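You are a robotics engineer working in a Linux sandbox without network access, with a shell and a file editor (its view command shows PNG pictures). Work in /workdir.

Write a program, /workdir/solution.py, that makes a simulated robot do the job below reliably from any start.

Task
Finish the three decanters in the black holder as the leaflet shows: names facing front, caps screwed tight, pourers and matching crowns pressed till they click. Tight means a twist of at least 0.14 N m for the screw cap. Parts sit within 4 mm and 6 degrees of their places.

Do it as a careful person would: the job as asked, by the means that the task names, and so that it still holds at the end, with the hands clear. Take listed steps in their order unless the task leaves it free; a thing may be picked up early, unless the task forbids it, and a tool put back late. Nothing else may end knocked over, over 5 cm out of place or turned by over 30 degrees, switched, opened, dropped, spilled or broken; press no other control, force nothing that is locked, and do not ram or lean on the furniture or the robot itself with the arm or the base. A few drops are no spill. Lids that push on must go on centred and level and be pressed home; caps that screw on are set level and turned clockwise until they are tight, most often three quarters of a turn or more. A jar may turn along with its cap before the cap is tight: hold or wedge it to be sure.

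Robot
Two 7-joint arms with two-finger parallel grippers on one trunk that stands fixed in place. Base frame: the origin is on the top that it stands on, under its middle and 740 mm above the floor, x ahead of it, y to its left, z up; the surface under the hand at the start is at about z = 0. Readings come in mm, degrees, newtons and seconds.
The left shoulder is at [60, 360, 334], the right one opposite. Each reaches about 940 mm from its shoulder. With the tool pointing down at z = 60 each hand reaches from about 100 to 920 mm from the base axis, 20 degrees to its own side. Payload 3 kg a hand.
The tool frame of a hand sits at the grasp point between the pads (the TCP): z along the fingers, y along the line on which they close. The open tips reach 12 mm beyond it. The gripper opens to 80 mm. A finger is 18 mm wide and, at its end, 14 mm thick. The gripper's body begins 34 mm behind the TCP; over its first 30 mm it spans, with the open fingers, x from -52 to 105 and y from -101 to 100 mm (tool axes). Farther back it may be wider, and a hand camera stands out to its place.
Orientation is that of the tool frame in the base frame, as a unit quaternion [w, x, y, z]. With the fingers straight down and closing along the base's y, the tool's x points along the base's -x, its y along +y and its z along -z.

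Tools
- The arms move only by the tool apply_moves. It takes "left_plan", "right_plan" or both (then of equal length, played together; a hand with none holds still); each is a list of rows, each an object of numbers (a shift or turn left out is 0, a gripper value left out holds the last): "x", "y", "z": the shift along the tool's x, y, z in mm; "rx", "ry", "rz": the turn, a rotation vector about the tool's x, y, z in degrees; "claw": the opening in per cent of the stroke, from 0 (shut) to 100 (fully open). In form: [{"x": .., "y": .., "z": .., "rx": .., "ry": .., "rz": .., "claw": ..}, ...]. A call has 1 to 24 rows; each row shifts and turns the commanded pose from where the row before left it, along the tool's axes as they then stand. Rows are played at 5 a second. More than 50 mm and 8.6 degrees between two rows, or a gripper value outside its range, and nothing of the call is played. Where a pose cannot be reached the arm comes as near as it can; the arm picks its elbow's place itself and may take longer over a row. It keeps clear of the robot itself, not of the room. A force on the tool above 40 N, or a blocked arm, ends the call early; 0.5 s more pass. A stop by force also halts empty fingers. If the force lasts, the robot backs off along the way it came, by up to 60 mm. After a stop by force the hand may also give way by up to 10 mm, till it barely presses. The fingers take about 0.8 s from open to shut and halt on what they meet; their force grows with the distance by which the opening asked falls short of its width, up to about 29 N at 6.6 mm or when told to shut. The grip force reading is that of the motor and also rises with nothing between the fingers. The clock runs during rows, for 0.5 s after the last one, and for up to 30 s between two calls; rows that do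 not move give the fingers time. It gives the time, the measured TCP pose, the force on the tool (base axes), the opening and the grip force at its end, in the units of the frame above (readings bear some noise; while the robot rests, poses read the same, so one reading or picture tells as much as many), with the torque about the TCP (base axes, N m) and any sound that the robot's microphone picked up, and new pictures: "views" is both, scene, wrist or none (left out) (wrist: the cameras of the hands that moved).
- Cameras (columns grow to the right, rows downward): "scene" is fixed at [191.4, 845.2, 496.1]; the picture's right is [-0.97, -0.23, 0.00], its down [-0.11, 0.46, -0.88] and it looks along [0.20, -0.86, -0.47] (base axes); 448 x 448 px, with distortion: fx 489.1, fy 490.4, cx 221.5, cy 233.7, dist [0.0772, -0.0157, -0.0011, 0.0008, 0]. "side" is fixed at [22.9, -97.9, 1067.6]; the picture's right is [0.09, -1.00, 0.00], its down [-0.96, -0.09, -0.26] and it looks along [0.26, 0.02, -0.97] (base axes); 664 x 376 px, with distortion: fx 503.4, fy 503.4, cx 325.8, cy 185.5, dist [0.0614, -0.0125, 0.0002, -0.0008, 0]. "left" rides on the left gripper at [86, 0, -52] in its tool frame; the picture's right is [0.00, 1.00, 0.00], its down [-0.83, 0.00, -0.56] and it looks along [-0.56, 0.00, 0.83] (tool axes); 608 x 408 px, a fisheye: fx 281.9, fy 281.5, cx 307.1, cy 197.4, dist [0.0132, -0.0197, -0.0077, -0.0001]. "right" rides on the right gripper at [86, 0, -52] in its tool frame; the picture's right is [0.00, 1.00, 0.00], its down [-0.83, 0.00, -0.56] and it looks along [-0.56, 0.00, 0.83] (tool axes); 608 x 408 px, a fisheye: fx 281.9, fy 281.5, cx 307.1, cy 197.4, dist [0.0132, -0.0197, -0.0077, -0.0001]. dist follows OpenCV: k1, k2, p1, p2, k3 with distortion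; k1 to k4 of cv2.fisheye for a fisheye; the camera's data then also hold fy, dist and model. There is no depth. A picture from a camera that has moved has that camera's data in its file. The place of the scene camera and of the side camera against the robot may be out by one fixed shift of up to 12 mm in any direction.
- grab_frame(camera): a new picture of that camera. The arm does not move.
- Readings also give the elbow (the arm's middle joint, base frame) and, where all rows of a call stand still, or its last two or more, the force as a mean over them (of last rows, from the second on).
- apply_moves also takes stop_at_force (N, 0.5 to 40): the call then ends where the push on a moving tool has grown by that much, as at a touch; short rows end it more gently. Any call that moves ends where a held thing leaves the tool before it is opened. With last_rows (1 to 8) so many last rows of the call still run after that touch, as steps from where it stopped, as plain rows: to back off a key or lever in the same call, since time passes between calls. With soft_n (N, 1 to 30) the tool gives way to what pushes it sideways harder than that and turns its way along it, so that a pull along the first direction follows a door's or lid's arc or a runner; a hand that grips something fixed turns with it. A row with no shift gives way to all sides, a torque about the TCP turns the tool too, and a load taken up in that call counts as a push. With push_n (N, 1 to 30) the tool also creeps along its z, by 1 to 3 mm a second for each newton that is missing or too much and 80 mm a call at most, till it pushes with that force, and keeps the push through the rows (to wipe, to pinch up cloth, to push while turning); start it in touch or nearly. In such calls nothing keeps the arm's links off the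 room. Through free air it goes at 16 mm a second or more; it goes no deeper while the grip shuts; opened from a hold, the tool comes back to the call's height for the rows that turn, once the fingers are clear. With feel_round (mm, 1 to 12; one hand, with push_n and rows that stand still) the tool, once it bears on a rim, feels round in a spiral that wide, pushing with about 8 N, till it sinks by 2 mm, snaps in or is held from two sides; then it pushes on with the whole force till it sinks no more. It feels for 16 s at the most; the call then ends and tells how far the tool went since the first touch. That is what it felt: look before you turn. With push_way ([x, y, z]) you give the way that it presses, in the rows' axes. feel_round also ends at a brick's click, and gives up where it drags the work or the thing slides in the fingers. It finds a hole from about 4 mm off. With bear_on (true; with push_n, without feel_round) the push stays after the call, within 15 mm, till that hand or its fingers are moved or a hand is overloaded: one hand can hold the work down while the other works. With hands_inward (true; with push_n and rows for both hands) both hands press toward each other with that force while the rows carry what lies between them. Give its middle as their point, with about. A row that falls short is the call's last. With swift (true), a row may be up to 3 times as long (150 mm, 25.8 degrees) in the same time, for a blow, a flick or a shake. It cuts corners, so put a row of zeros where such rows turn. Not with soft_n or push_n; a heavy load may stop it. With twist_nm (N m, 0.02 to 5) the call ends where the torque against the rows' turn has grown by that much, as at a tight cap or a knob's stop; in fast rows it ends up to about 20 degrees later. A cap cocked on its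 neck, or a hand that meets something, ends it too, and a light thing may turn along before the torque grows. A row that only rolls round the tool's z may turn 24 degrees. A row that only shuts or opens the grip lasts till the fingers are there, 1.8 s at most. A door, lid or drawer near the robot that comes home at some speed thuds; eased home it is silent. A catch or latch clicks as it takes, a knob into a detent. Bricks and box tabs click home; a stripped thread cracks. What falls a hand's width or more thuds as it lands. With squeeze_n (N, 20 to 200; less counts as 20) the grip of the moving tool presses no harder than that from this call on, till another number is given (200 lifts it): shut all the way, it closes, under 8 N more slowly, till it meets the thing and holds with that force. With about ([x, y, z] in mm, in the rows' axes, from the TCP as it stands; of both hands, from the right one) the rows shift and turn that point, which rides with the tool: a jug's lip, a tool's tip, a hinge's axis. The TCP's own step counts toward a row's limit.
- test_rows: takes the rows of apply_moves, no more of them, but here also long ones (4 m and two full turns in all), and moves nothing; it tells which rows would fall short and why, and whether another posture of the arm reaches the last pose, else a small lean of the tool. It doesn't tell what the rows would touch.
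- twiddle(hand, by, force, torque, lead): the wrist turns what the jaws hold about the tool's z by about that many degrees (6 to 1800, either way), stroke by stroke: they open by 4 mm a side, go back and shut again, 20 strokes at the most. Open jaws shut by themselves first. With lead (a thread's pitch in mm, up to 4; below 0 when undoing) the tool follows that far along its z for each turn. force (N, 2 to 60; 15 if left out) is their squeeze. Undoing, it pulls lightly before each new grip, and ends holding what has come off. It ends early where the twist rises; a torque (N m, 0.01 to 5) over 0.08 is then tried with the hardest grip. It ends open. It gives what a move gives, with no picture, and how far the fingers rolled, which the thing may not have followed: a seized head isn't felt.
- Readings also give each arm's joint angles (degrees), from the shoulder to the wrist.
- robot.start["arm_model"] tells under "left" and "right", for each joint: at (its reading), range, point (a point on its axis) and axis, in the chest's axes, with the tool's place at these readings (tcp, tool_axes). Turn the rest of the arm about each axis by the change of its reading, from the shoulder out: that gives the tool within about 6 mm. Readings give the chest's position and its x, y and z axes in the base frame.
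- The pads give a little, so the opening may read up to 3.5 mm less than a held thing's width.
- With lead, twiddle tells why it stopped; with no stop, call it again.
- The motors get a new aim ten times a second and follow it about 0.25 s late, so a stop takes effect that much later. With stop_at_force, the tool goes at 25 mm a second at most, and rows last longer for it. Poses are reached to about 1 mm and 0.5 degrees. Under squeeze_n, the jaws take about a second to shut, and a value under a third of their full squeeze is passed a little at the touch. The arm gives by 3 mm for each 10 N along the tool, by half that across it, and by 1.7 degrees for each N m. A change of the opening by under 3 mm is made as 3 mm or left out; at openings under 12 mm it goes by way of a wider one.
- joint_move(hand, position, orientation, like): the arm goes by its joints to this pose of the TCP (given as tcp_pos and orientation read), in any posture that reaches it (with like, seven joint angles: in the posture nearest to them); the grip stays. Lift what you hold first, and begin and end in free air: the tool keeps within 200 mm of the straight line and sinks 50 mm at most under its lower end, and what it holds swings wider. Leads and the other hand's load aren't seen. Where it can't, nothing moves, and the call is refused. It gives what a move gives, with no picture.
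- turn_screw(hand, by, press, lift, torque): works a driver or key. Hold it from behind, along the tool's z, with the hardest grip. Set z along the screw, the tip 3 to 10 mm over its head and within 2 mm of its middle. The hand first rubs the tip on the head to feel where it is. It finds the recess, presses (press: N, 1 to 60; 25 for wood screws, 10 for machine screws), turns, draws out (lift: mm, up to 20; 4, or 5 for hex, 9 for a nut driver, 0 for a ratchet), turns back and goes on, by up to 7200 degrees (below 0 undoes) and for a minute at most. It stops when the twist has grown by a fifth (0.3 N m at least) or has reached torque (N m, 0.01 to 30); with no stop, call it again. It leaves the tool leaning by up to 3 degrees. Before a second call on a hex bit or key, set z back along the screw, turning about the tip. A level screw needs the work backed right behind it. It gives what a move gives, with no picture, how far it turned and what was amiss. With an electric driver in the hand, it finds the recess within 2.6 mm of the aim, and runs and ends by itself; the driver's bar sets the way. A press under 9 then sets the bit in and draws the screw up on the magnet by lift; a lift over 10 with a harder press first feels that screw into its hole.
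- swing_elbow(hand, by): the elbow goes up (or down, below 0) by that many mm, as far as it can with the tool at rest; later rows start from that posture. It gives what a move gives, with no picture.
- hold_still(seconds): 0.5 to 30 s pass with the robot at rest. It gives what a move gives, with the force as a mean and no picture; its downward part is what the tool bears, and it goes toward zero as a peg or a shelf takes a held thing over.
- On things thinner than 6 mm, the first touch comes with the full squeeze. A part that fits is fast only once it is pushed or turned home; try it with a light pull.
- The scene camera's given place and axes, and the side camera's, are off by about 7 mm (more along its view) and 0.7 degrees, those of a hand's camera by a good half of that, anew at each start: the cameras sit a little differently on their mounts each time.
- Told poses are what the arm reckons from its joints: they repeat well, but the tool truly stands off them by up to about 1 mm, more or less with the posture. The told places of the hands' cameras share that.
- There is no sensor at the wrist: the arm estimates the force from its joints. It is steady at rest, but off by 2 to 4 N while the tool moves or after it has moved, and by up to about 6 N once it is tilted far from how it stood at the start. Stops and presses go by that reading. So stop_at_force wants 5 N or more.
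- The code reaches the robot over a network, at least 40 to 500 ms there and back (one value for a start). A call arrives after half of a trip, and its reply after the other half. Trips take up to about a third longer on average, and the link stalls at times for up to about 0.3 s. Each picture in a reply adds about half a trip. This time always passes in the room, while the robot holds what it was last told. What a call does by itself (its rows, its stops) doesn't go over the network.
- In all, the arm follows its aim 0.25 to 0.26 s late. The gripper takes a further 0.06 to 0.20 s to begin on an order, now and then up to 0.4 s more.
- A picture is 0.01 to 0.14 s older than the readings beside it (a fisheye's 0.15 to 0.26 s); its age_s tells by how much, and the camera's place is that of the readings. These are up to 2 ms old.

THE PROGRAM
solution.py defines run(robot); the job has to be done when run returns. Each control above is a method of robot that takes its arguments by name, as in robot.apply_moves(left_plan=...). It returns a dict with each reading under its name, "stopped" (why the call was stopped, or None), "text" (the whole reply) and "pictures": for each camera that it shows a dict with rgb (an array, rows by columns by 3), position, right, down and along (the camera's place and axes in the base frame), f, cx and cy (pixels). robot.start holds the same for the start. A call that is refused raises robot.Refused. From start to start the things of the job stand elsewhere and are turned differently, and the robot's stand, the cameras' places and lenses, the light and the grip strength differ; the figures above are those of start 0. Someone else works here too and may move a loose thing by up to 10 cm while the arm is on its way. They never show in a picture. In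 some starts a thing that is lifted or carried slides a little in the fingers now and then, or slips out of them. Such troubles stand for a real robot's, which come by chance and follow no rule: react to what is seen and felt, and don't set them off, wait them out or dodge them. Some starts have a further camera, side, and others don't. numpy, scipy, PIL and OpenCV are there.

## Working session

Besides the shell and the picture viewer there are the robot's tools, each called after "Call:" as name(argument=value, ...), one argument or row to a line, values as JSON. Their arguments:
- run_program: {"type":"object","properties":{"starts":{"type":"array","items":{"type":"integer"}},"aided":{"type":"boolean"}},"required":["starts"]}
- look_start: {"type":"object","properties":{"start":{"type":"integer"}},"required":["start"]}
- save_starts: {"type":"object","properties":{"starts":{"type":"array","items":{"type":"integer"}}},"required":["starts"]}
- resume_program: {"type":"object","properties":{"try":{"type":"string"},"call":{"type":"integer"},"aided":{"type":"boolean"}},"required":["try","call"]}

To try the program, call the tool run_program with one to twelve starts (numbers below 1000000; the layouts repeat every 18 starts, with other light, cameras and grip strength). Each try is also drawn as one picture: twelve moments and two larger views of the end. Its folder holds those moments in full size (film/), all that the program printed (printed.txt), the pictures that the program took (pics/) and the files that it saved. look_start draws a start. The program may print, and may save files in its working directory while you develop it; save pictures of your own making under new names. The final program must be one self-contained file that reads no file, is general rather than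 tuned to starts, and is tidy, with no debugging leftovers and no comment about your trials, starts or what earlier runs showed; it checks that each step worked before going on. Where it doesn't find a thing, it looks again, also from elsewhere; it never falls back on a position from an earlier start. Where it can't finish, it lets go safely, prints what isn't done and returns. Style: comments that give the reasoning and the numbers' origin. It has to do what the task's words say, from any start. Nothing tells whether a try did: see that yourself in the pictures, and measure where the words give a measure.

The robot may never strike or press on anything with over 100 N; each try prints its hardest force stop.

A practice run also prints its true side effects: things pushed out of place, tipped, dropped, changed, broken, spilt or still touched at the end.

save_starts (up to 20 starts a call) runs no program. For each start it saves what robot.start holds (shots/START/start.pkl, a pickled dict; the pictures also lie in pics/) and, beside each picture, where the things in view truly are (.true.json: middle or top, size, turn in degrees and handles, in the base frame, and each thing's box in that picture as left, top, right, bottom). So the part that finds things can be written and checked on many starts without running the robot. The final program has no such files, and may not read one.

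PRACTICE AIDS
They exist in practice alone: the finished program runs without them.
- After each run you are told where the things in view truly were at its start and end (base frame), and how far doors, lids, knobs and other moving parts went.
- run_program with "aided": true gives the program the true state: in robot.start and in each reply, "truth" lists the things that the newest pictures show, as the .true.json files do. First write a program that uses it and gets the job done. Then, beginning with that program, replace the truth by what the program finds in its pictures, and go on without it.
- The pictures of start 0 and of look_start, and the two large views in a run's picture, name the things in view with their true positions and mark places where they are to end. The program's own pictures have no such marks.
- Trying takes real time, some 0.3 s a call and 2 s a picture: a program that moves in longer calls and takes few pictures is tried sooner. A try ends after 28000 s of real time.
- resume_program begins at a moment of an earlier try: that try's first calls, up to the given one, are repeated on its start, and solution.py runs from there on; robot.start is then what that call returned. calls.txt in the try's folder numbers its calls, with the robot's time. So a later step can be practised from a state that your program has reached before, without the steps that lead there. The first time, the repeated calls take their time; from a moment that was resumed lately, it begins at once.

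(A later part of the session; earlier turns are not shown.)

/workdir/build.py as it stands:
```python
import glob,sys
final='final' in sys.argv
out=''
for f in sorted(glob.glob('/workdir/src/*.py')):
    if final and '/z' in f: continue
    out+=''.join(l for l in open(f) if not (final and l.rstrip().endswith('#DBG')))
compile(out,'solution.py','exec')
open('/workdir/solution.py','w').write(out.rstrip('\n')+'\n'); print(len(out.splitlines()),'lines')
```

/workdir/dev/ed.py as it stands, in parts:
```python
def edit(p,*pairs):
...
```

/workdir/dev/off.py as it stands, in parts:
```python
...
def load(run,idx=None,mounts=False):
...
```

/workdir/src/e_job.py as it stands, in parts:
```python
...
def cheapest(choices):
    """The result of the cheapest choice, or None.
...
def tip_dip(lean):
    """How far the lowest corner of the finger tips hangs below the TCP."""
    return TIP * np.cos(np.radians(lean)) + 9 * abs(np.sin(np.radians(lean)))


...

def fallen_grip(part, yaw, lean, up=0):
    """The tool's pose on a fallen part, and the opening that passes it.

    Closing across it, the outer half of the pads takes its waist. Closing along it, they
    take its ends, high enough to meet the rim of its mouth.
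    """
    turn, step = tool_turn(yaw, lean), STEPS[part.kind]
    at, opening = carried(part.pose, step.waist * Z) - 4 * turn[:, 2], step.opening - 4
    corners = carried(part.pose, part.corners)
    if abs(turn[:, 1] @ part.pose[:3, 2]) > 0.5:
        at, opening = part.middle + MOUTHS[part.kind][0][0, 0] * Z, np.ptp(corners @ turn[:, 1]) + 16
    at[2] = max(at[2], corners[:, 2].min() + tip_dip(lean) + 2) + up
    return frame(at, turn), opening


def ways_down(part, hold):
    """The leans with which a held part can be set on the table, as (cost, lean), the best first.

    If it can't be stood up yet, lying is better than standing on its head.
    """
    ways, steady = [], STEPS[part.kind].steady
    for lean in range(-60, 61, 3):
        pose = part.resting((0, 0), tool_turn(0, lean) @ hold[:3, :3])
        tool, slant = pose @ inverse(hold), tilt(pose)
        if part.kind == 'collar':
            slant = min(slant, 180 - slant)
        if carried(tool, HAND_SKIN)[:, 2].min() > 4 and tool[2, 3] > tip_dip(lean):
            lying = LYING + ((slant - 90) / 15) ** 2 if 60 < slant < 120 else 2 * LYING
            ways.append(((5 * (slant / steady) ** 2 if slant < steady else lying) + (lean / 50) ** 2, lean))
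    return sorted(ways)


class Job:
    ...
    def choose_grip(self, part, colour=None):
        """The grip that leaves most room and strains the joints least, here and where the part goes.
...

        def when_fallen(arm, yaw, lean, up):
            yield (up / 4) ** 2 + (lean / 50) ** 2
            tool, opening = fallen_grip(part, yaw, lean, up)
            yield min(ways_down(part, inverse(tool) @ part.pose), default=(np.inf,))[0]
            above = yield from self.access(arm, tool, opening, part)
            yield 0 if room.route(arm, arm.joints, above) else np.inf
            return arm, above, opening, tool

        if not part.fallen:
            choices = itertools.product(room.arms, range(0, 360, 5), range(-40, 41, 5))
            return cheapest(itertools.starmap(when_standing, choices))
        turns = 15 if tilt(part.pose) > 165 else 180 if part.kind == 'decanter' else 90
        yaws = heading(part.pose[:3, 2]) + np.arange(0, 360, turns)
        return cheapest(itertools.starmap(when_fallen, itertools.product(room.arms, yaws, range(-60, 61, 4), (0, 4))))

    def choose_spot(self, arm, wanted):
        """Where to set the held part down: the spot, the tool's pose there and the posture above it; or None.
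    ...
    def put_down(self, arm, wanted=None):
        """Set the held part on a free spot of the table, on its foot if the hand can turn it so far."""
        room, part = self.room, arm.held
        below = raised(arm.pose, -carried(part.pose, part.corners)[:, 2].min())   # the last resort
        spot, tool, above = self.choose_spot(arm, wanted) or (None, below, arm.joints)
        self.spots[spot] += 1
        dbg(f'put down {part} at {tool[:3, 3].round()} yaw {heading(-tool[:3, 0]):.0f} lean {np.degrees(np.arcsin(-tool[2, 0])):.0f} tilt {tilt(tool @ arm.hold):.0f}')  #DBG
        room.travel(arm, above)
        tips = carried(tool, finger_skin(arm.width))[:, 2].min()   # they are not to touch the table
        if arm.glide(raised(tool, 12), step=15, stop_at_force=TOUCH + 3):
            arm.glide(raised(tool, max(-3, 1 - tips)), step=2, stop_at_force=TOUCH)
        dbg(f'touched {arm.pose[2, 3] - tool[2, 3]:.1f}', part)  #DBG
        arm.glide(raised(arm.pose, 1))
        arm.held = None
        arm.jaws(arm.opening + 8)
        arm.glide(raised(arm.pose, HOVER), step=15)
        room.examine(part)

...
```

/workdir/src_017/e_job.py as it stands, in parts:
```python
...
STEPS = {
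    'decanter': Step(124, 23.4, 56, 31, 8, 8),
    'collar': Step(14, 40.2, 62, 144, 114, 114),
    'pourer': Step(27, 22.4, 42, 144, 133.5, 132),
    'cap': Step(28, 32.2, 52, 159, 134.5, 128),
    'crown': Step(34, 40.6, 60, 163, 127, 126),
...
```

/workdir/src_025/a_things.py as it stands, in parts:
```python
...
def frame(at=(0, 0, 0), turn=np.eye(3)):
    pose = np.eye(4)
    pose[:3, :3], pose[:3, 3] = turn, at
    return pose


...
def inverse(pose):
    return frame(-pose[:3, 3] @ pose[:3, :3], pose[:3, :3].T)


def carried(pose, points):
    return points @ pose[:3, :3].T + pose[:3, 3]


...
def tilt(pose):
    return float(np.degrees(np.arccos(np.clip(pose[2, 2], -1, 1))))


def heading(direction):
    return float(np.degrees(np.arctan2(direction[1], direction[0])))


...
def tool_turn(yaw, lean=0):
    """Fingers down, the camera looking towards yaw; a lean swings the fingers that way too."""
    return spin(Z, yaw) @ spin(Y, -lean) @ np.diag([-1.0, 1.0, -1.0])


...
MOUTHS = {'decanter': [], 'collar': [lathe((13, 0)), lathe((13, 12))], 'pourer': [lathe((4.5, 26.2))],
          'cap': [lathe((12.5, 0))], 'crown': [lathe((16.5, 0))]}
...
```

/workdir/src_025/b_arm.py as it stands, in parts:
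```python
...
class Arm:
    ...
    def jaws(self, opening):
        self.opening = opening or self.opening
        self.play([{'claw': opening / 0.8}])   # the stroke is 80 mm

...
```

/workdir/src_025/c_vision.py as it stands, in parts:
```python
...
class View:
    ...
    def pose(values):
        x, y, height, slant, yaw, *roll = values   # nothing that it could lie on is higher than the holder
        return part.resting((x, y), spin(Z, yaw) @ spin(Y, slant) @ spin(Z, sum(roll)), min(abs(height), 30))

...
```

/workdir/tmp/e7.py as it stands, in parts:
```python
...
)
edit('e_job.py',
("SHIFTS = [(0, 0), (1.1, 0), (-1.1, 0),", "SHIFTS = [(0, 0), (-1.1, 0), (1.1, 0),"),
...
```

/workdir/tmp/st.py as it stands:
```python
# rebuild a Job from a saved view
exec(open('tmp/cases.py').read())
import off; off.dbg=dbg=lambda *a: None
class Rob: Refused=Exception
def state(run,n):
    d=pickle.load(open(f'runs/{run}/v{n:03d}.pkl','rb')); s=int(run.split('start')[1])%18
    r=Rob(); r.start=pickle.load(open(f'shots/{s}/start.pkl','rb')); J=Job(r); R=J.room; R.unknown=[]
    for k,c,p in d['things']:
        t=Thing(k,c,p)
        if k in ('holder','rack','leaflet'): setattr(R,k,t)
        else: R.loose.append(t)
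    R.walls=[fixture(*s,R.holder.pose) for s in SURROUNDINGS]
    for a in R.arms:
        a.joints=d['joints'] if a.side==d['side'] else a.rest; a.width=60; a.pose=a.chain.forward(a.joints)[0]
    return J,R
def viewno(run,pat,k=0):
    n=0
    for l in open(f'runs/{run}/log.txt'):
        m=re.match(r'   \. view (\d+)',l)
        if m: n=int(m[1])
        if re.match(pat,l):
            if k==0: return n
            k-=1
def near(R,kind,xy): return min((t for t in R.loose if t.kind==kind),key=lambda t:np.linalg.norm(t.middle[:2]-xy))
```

Call:
run_program(
  starts=[46,36,44,47],
  aided=true,
)

```text
start 46: the program ran to its end; ended at 642 s after 338 calls; force stops 0; side effects: none; picture: runs/027_start46/film.png
truly, at the start (base frame, mm): red decanter middle [530.0, 292.0, 68.0], turned 1.0 degrees; neck collar middle [175.0, -243.0, 6.0], turned 62.0 degrees; blue decanter middle [135.0, 228.0, 68.0], turned -47.0 degrees; neck collar middle [400.0, 124.0, 6.0], turned -89.0 degrees; green decanter middle [342.0, 274.0, 68.0], turned -69.0 degrees; neck collar middle [178.0, -6.0, 6.0], turned -85.0 degrees; pourer middle [245.0, -315.0, 15.0], turned -90.0 degrees; screw cap middle [316.0, -279.0, 18.0], turned -91.0 degrees; red crown middle [499.0, -358.0, 24.0], turned -95.0 degrees; pourer middle [245.0, -370.0, 15.0], turned -90.0 degrees; screw cap middle [338.0, -363.0, 18.0], turned -154.0 degrees; blue crown middle [421.0, -340.0, 24.0], turned -88.0 degrees; pourer middle [245.0, -425.0, 15.0], turned -90.0 degrees; screw cap middle [426.0, -449.0, 18.0], turned -95.0 degrees; green crown middle [429.0, -201.0, 24.0], turned -116.0 degrees; decanter leaflet middle [576.0, -29.0, 133.0], turned -88.0 degrees
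truly, at the end (base frame, mm): red decanter middle [295.0, 70.0, 76.0], turned -89.0 degrees; neck collar middle [304.0, -91.0, 28.0], turned 12.0 degrees; blue decanter middle [295.0, -40.0, 76.0], turned 91.0 degrees; neck collar middle [296.0, -150.0, 120.0], turned -178.0 degrees; green decanter middle [295.0, -150.0, 76.0], turned 91.0 degrees; neck collar middle [295.0, -40.0, 120.0], turned -25.0 degrees; pourer middle [245.0, -315.0, 15.0], turned -90.0 degrees; screw cap middle [316.0, -279.0, 18.0], turned -91.0 degrees; red crown middle [499.0, -358.0, 24.0], turned -95.0 degrees; pourer middle [245.0, -370.0, 15.0], turned -90.0 degrees; screw cap middle [338.0, -363.0, 18.0], turned -154.0 degrees; blue crown middle [421.0, -340.0, 24.0], turned -88.0 degrees; pourer middle [245.0, -425.0, 15.0], turned -90.0 degrees; screw cap middle [426.0, -449.0, 18.0], turned -95.0 degrees; green crown middle [429.0, -201.0, 24.0], turned -116.0 degrees
the green decanter has slipped out of the fingers
the collar has slipped out of the fingers
no hand gets at the collar
no hand gets at the collar
no hand gets at the collar
no hand gets at the collar
no hand gets at the collar
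not done: collar (red), pourer (green), pourer (blue), pourer (red), cap (green), cap (blue), cap (red), crown (green), crown (blue), crown (red)

start 36: the program ran to its end; ended at 2195 s after 981 calls; force stops 0; side effects: none; picture: runs/027_start36/film.png
truly, at the start (base frame, mm): red decanter middle [372.0, 328.0, 68.0], turned -131.0 degrees; neck collar middle [374.0, 415.0, 6.0], turned 127.0 degrees; blue decanter middle [176.0, 243.0, 68.0], turned -12.0 degrees; neck collar middle [391.0, 21.0, 6.0], turned 74.0 degrees; green decanter middle [405.0, 116.0, 68.0], turned -102.0 degrees; neck collar middle [360.0, -102.0, 6.0], turned -38.0 degrees; pourer middle [245.0, -315.0, 15.0], turned -90.0 degrees; screw cap middle [369.0, -262.0, 18.0], turned -91.0 degrees; red crown middle [522.0, -319.0, 24.0], turned 18.0 degrees; pourer middle [245.0, -370.0, 15.0], turned -90.0 degrees; screw cap middle [353.0, -362.0, 18.0], turned -117.0 degrees; blue crown middle [430.0, -475.0, 24.0], turned -102.0 degrees; pourer middle [245.0, -425.0, 15.0], turned -90.0 degrees; screw cap middle [364.0, -455.0, 18.0], turned 25.0 degrees; green crown middle [470.0, -256.0, 24.0], turned -91.0 degrees; decanter leaflet middle [550.0, 49.0, 133.0], turned -89.0 degrees
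truly, at the end (base frame, mm): red decanter middle [295.0, 70.0, 76.0], turned -89.0 degrees; neck collar middle [296.0, -150.0, 120.0], turned -1.0 degrees; blue decanter middle [295.0, -40.0, 76.0], turned 92.0 degrees; neck collar middle [296.0, -40.0, 120.0], turned 87.0 degrees; green decanter middle [295.0, -150.0, 76.0], turned -88.0 degrees; neck collar middle [296.0, 70.0, 120.0], turned 84.0 degrees; pourer middle [295.0, -150.0, 145.0], turned -178.0 degrees; screw cap middle [295.0, -150.0, 145.0], turned -101.0 degrees; red crown middle [295.0, 70.0, 150.0], turned -162.0 degrees; pourer middle [295.0, -40.0, 145.0], turned 152.0 degrees; screw cap middle [295.0, -40.0, 145.0], turned -145.0 degrees; blue crown middle [295.0, -40.0, 150.0], turned 18.0 degrees; pourer middle [295.0, 70.0, 145.0], turned 128.0 degrees; screw cap middle [295.0, 70.0, 145.0], turned -101.0 degrees; green crown middle [295.0, -150.0, 150.0], turned -121.0 degrees
the collar has slipped out of the fingers
the collar has slipped out of the fingers
the collar has slipped out of the fingers
the cap has slipped out of the fingers
the cap has slipped out of the fingers
something has been moved near the cap
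joint_move was refused: it found no way there; nothing moved
done

start 44: the program ran to its end; ended at 439 s after 242 calls; force stops 0; side effects: none; picture: runs/027_start44/film.png
truly, at the start (base frame, mm): red decanter middle [367.0, 371.0, 68.0], turned -81.0 degrees; neck collar middle [178.0, -94.0, 6.0], turned 156.0 degrees; blue decanter middle [166.0, 237.0, 68.0], turned -19.0 degrees; neck collar middle [513.0, -316.0, 6.0], turned -177.0 degrees; green decanter middle [401.0, 191.0, 68.0], turned -138.0 degrees; neck collar middle [168.0, 94.0, 6.0], turned -123.0 degrees; pourer middle [245.0, -315.0, 15.0], turned -90.0 degrees; screw cap middle [356.0, -282.0, 18.0], turned -117.0 degrees; red crown middle [420.0, -341.0, 24.0], turned 75.0 degrees; pourer middle [245.0, -370.0, 15.0], turned -90.0 degrees; screw cap middle [308.0, -377.0, 18.0], turned -98.0 degrees; blue crown middle [489.0, -429.0, 24.0], turned -121.0 degrees; pourer middle [245.0, -425.0, 15.0], turned -90.0 degrees; screw cap middle [352.0, -443.0, 18.0], turned 168.0 degrees; green crown middle [396.0, -168.0, 24.0], turned -125.0 degrees; decanter leaflet middle [628.0, -26.0, 133.0], turned -89.0 degrees
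truly, at the end (base frame, mm): red decanter middle [295.0, 70.0, 76.0], turned -90.0 degrees; neck collar middle [178.0, -94.0, 6.0], turned 156.0 degrees; blue decanter middle [138.0, 196.0, 26.0], turned -158.0 degrees; neck collar middle [513.0, -316.0, 6.0], turned -177.0 degrees; green decanter middle [295.0, -150.0, 76.0], turned 89.0 degrees; neck collar middle [425.0, 230.0, 6.0], turned 22.0 degrees; pourer middle [245.0, -315.0, 15.0], turned -90.0 degrees; screw cap middle [356.0, -282.0, 18.0], turned -117.0 degrees; red crown middle [420.0, -341.0, 24.0], turned 75.0 degrees; pourer middle [245.0, -370.0, 15.0], turned -90.0 degrees; screw cap middle [308.0, -377.0, 18.0], turned -98.0 degrees; blue crown middle [489.0, -429.0, 24.0], turned -121.0 degrees; pourer middle [245.0, -425.0, 15.0], turned -90.0 degrees; screw cap middle [352.0, -443.0, 18.0], turned 168.0 degrees; green crown middle [396.0, -168.0, 24.0], turned -125.0 degrees
the blue decanter has slipped out of the fingers
the red decanter has slipped out of the fingers
no hand gets at the decanter
no hand gets at the decanter
no hand gets at the decanter
no hand gets at the decanter
no hand gets at the decanter
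not done: decanter (blue), collar (green), collar (blue), collar (red), pourer (green), pourer (blue), pourer (red), cap (green), cap (blue), cap (red), crown (green), crown (blue), crown (red)

start 47: the program ran to its end; ended at 3956 s after 2102 calls; force stops 0; side effects: pourer on the floor; picture: runs/027_start47/film.png
truly, at the start (base frame, mm): red decanter middle [481.0, 305.0, 68.0], turned -57.0 degrees; neck collar middle [424.0, 64.0, 6.0], turned -130.0 degrees; blue decanter middle [195.0, 176.0, 68.0], turned -59.0 degrees; neck collar middle [180.0, 43.0, 6.0], turned 23.0 degrees; green decanter middle [323.0, 204.0, 68.0], turned -105.0 degrees; neck collar middle [446.0, -189.0, 6.0], turned 15.0 degrees; pourer middle [245.0, -315.0, 15.0], turned -90.0 degrees; screw cap middle [334.0, -315.0, 18.0], turned -121.0 degrees; red crown middle [498.0, -343.0, 24.0], turned -89.0 degrees; pourer middle [245.0, -370.0, 15.0], turned -90.0 degrees; screw cap middle [339.0, -394.0, 18.0], turned -114.0 degrees; blue crown middle [438.0, -381.0, 24.0], turned -97.0 degrees; pourer middle [245.0, -425.0, 15.0], turned -90.0 degrees; screw cap middle [298.0, -509.0, 18.0], turned -171.0 degrees; green crown middle [432.0, -303.0, 24.0], turned -82.0 degrees; decanter leaflet middle [597.0, 41.0, 133.0], turned -90.0 degrees
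truly, at the end (base frame, mm): red decanter middle [296.0, 71.0, 76.0], turned -90.0 degrees; neck collar middle [295.0, 70.0, 120.0], turned -84.0 degrees; blue decanter middle [296.0, -39.0, 76.0], turned -90.0 degrees; neck collar middle [296.0, -38.0, 120.0], turned 144.0 degrees; green decanter middle [295.0, -151.0, 76.0], turned -90.0 degrees; neck collar middle [295.0, -150.0, 120.0], turned -133.0 degrees; pourer middle [-526.0, -467.0, -729.0], turned -127.0 degrees; screw cap middle [334.0, -315.0, 18.0], turned -121.0 degrees; red crown middle [498.0, -343.0, 24.0], turned -89.0 degrees; pourer middle [296.0, -39.0, 145.0], turned 149.0 degrees; screw cap middle [339.0, -394.0, 18.0], turned -114.0 degrees; blue crown middle [438.0, -381.0, 24.0], turned -97.0 degrees; pourer middle [296.0, 71.0, 145.0], turned 121.0 degrees; screw cap middle [298.0, -509.0, 18.0], turned -171.0 degrees; green crown middle [432.0, -303.0, 24.0], turned -82.0 degrees
the collar has slipped out of the fingers
the collar has slipped out of the fingers
the fingers closed on 0.0 mm, which is not the collar
the collar has slipped out of the fingers
the collar has slipped out of the fingers
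the pourer has slipped out of the fingers
no pourer is to be seen
no pourer is to be seen
no pourer is to be seen
no pourer is to be seen
no pourer is to be seen
not done: pourer (green), cap (green), cap (blue), cap (red), crown (green), crown (blue), crown (red)
```

```bash
cd /workdir; for s in 46 44; do grep "DROP\|^examined\|SETBACK\|^put" runs/027_start$s/log.txt | sed -E 's/\.[0-9]+([], ])/\1/g' | cut -c1-140 | head -12; done; grep -A1 DROP runs/027_start47/log.txt | grep DROP;  grep "^examined\|SETBACK\|^put" runs/027_start36/log.txt | sed -E 's/\.[0-9]+([], ])/\1/g' | cut -c1-140
cat > tmp/t17.py <<'EOF'
exec(open('tmp/st.py').read())
ims=[]
for run in ('027_start46','027_start44'):
    n=viewno(run,'SETBACK no hand')
    for k in range(n-3,n+1):
        ims.append(cv2.resize(pickle.load(open(f'runs/{run}/v{k:03d}.pkl','rb'))['pic']['rgb'][::-1,::-1],None,fx=.6,fy=.6,interpolation=cv2.INTER_AREA))
cv2.imwrite('tmp/a.png',np.vstack([np.hstack(ims[:4]),np.hstack(ims[4:])])[...,::-1])
EOF
python3 tmp/t17.py
```

```text
DROP green decanter from [ 295. -150.  124.]
SETBACK the green decanter has slipped out of the fingers | at [295, -150, 123] yaw -179 true [295, -150, 76] yaw 90 tilt 0
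DROP collar from [282. -76. 185.]
SETBACK the collar has slipped out of the fingers | at [281, -76, 185] true [295, -40, 120] yaw -25 tilt 0
examined collar in 4 views: tilt 83 az 100 like 0 | at [303, -89, 28] true [304, -91, 28] yaw 12 tilt 90
SETBACK no hand gets at the collar
SETBACK no hand gets at the collar
SETBACK no hand gets at the collar
SETBACK no hand gets at the collar
SETBACK no hand gets at the collar
DROP blue decanter from [243. 128. 133.]
SETBACK the blue decanter has slipped out of the fingers | at [242, 128, 132] yaw 116 true [138, 196, 26] yaw -158 tilt 90
examined blue decanter in 2 views: tilt 90 az 120 like 0 | at [139, 196, 26] yaw 91 true [138, 196, 26] yaw -158 tilt 90
DROP red decanter from [368. 369. 115.]
SETBACK the red decanter has slipped out of the fingers | at [368, 368, 115] yaw 7 true [367, 370, 68] yaw -81 tilt 0
examined red decanter in 4 views: tilt 0 az 0 like 0 | at [366, 370, 68] yaw -171 true [367, 370, 68] yaw -81 tilt 0
put down collar at [425. 230.  16.] yaw 60 lean -3 tilt 2
examined collar in 4 views: tilt 0 az 0 like 1 | at [425, 230, 6] true [425, 230, 6] yaw 22 tilt 0
SETBACK no hand gets at the decanter
SETBACK no hand gets at the decanter
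SETBACK no hand gets at the decanter
SETBACK no hand gets at the decanter
DROP collar from [411.  29.  95.]
DROP collar from [413.  26.  98.]
DROP collar from [315.  72. 201.]
DROP pourer from [ 276. -234.  151.]
SETBACK the collar has slipped out of the fingers | at [393, 19, 105] true [394, 19, 6] yaw 74 tilt 0
examined collar in 4 views: tilt 0 az 0 like 1 | at [393, 19, 6] true [394, 19, 6] yaw 74 tilt 0
SETBACK the collar has slipped out of the fingers | at [295, 69, 174] true [295, 71, 120] yaw 171 tilt 0
SETBACK the collar has slipped out of the fingers | at [297, -23, 174] true [296, -150, 120] yaw -2 tilt 0
examined collar in 3 views: tilt 88 az 58 like 0 | at [116, -31, 21] true [117, -32, 21] yaw 151 tilt 90
put down collar at [470. 418.  32.] yaw 90 lean -3 tilt 88
examined collar in 4 views: tilt 89 az 0 like 1 | at [470, 420, 21] true [471, 421, 21] yaw 90 tilt 90
put down collar at [427. 410.  16.] yaw 180 lean 27 tilt 18
examined collar in 4 views: tilt 0 az 0 like 1 | at [425, 411, 6] true [426, 411, 6] yaw -146 tilt 0
SETBACK the cap has slipped out of the fingers | at [369, -261, 63] true [357, -283, 17] yaw -32 tilt 90
examined cap in 4 views: tilt 90 az -122 like 0 | at [356, -282, 16] true [357, -283, 17] yaw -32 tilt 90
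SETBACK the cap has slipped out of the fingers | at [440, -292, 103] true [357, -283, 17] yaw -32 tilt 90
examined cap in 4 views: tilt 180 az -112 like 1 | at [485, -486, 17] true [485, -487, 18] yaw -6 tilt 180
put down cap at [248. 275.  26.] yaw -0 lean -57 tilt 17
examined cap in 4 views: tilt 0 az 0 like 1 | at [253, 276, 17] true [253, 275, 18] yaw -152 tilt 0
put down cap at [ 380. -355.   23.] yaw 90 lean -45 tilt 107
examined cap in 4 views: tilt 90 az -89 like 0 | at [382, -345, 16] true [383, -345, 17] yaw -1 tilt 90
SETBACK something has been moved near the cap
examined cap in 4 views: tilt 90 az -105 like 0 | at [397, -270, 16] true [398, -271, 17] yaw 167 tilt 90
SETBACK joint_move was refused: it found no way there; nothing moved
put down cap at [292. 274.  26.] yaw -30 lean -57 tilt 17
examined cap in 4 views: tilt 0 az 0 like 1 | at [297, 270, 17] true [298, 270, 18] yaw 30 tilt 0
```

View /workdir/tmp/a.png

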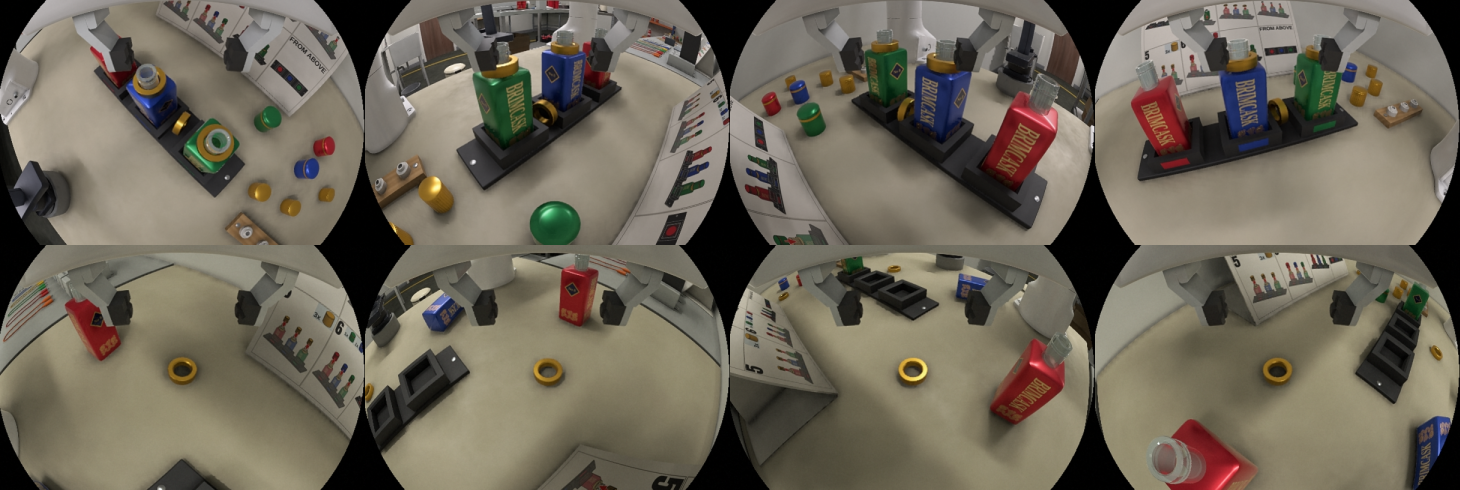

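```bash
cd /workdir; cat > tmp/e8.py <<'EOF'
import sys; sys.path.insert(0,'dev'); from ed import edit
edit('e_job.py',
(("def fallen_grip(part, yaw, lean, up=0):", "def ways_down"),
'''def fallen_grip(part, yaw, lean, up=0, down=0):
    """The tool's pose on a fallen part, and the opening that passes it.

    Closing across it, the outer half of the pads takes its waist, or a decanter's body some way
    down from there. Closing along it, they take its ends, high enough to meet the rim of its mouth.
    """
    turn, step = tool_turn(yaw, lean), STEPS[part.kind]
    at, opening = carried(part.pose, (step.waist - down) * Z) - 4 * turn[:, 2], 80 if down else step.opening - 4
    corners = carried(part.pose, part.corners)
    if abs(turn[:, 1] @ part.pose[:3, 2]) > 0.5:
        at, opening = part.middle + MOUTHS[part.kind][0][0, 0] * Z, np.ptp(corners @ turn[:, 1]) + 16
    at[2] = max(at[2], corners[:, 2].min() + tip_dip(lean) + 2) + up
    return frame(at, turn), opening


'''),
("""        def when_fallen(arm, yaw, lean, up):
            yield (up / 4) ** 2 + (lean / 50) ** 2
            tool, opening = fallen_grip(part, yaw, lean, up)
""", """        def when_fallen(arm, yaw, lean, up, down):
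            yield (up / 4) ** 2 + (lean / 50) ** 2
            tool, opening = fallen_grip(part, yaw, lean, up, down)
"""),
("""        return cheapest(itertools.starmap(when_fallen, itertools.product(room.arms, yaws, range(-60, 61, 4), (0, 4))))
""", """        downs = (0, 40, 70, 100) if part.kind == 'decanter' else (0,)
        return cheapest(itertools.starmap(when_fallen, itertools.product(room.arms, yaws, range(-60, 61, 4), (0, 4), downs)))
"""),
("        arm.jaws(arm.opening + 8)\n", "        arm.jaws(min(arm.opening + 8, 80))\n"),
)
EOF
python3 tmp/e8.py; sed -i 's/^    R.walls=\[fixture/    R.walls=[fixture/' tmp/st.py
cat > tmp/t18.py <<'EOF'
exec(open('tmp/st.py').read())
J,R=state('027_start44',viewno('027_start44','SETBACK no hand'))
part=near(R,'decanter',(138,196))
t0=time.time(); arm,above,op,tool=J.choose_grip(part,'blue'); print(arm.side,heading(-tool[:3,0]),np.degrees(np.arcsin(-tool[2,0])),tool[:3,3].round(),op,above.round(),time.time()-t0)
R.loose.remove(part); arm.held=part; arm.hold=inverse(tool)@part.pose; arm.joints=above; arm.opening=op
t0=time.time(); spot,tool,above=J.choose_spot(arm,part); print(spot,tilt(tool@arm.hold),time.time()-t0)
EOF
python3 tmp/t18.py; grep "DROP\|^examined\|SETBACK\|^put\|^pick collar" runs/027_start47/log.txt | sed -E 's/\.[0-9]+([], ])/\1/g' | cut -c1-140 | head -24
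```

```text
right 120.27608847786699 12.000000000000002 [163. 156.  30.] 80 [ 57.  20.  20. 138.   6.  15. -51.] 6.450465440750122
(425, np.float64(49.99770726591851)) 90.10670338734671 3.8836405277252197
pick collar left yaw 35 lean -5 tilt 0 opening 62 | at [423, 64, 6] true [424, 64, 6] yaw -130 tilt 0
DROP collar from [411.  29.  95.]
SETBACK the collar has slipped out of the fingers | at [410, 29, 95] true [410, 25, 6] yaw -151 tilt 0
examined collar in 4 views: tilt 0 az 0 like 1 | at [410, 25, 6] true [410, 25, 6] yaw -151 tilt 0
pick collar right yaw -15 lean -5 tilt 0 opening 62 | at [179, 43, 6] true [180, 43, 6] yaw 23 tilt 0
pick collar right yaw 180 lean -0 tilt 0 opening 62 | at [410, 25, 6] true [410, 25, 6] yaw -151 tilt 0
DROP collar from [413.  26.  98.]
SETBACK the collar has slipped out of the fingers | at [413, 26, 97] true [413, 26, 6] yaw -151 tilt 0
examined collar in 4 views: tilt 0 az 0 like 1 | at [412, 26, 6] true [413, 26, 6] yaw -151 tilt 0
pick collar left yaw 180 lean -0 tilt 0 opening 62 | at [412, 26, 6] true [413, 26, 6] yaw -151 tilt 0
SETBACK the fingers closed on 0 mm, which is not the collar
examined collar in 4 views: tilt 0 az 0 like 1 | at [379, 66, 6] true [379, 66, 6] yaw -153 tilt 0
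pick collar right yaw 180 lean 15 tilt 0 opening 62 | at [379, 66, 6] true [379, 66, 6] yaw -153 tilt 0
DROP collar from [315.  72. 201.]
SETBACK the collar has slipped out of the fingers | at [314, 72, 201] true [296, -38, 120] yaw 144 tilt 0
examined collar in 4 views: tilt 0 az 0 like 1 | at [474, -22, 6] true [474, -23, 6] yaw 162 tilt 180
pick collar left yaw -0 lean 5 tilt 0 opening 62 | at [474, -22, 6] true [474, -23, 6] yaw 162 tilt 180
SETBACK the collar has slipped out of the fingers | at [474, -22, 52] true [475, -15, 6] yaw 163 tilt 180
examined collar in 4 views: tilt 0 az 0 like 1 | at [474, -14, 6] true [475, -15, 6] yaw 163 tilt 180
pick collar right yaw -0 lean 5 tilt 0 opening 62 | at [474, -14, 6] true [475, -15, 6] yaw 163 tilt 180
pick collar left yaw 35 lean -0 tilt 0 opening 62 | at [445, -188, 6] true [446, -189, 6] yaw 15 tilt 0
DROP pourer from [ 276. -234.  151.]
SETBACK the pourer has slipped out of the fingers | at [275, -234, 150] true [245, -370, 15] yaw -90 tilt 0
SETBACK no pourer is to be seen
```

```bash
cd /workdir; mv src/zz_test.py dev/zz_test_slip.py; python3 build.py
cat > tmp/chk.py <<'EOF'
# compact summary of a run's logs
import sys,glob,re
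for d in sorted(glob.glob(f'/workdir/runs/{sys.argv[1]}_start*')):
    L=open(d+'/log.txt').read().splitlines()
    ev=[re.sub(r'\.\d+([], ])',r'\1',l)[:125] for l in L if l.startswith(('SETBACK','struck','examined','put down','DROP'))]
    mis=[l for l in L if l.startswith('touched at')]
    print(d.split('/')[-1],'touches',len(mis),'min like',min([float(m[1]) for l in L if (m:=re.match(r'mounted.*like (\d\S*)',l))],default=0).__round__(2),'name',[l.split()[1] for l in L if l.startswith('name ')],'rolled',[l.split()[2] for l in L if l.startswith('screwed')])
    for e in ev[:int(sys.argv[2]) if len(sys.argv)>2 else 8]: print('    ',e)
EOF
```

```text
1732 lines
```

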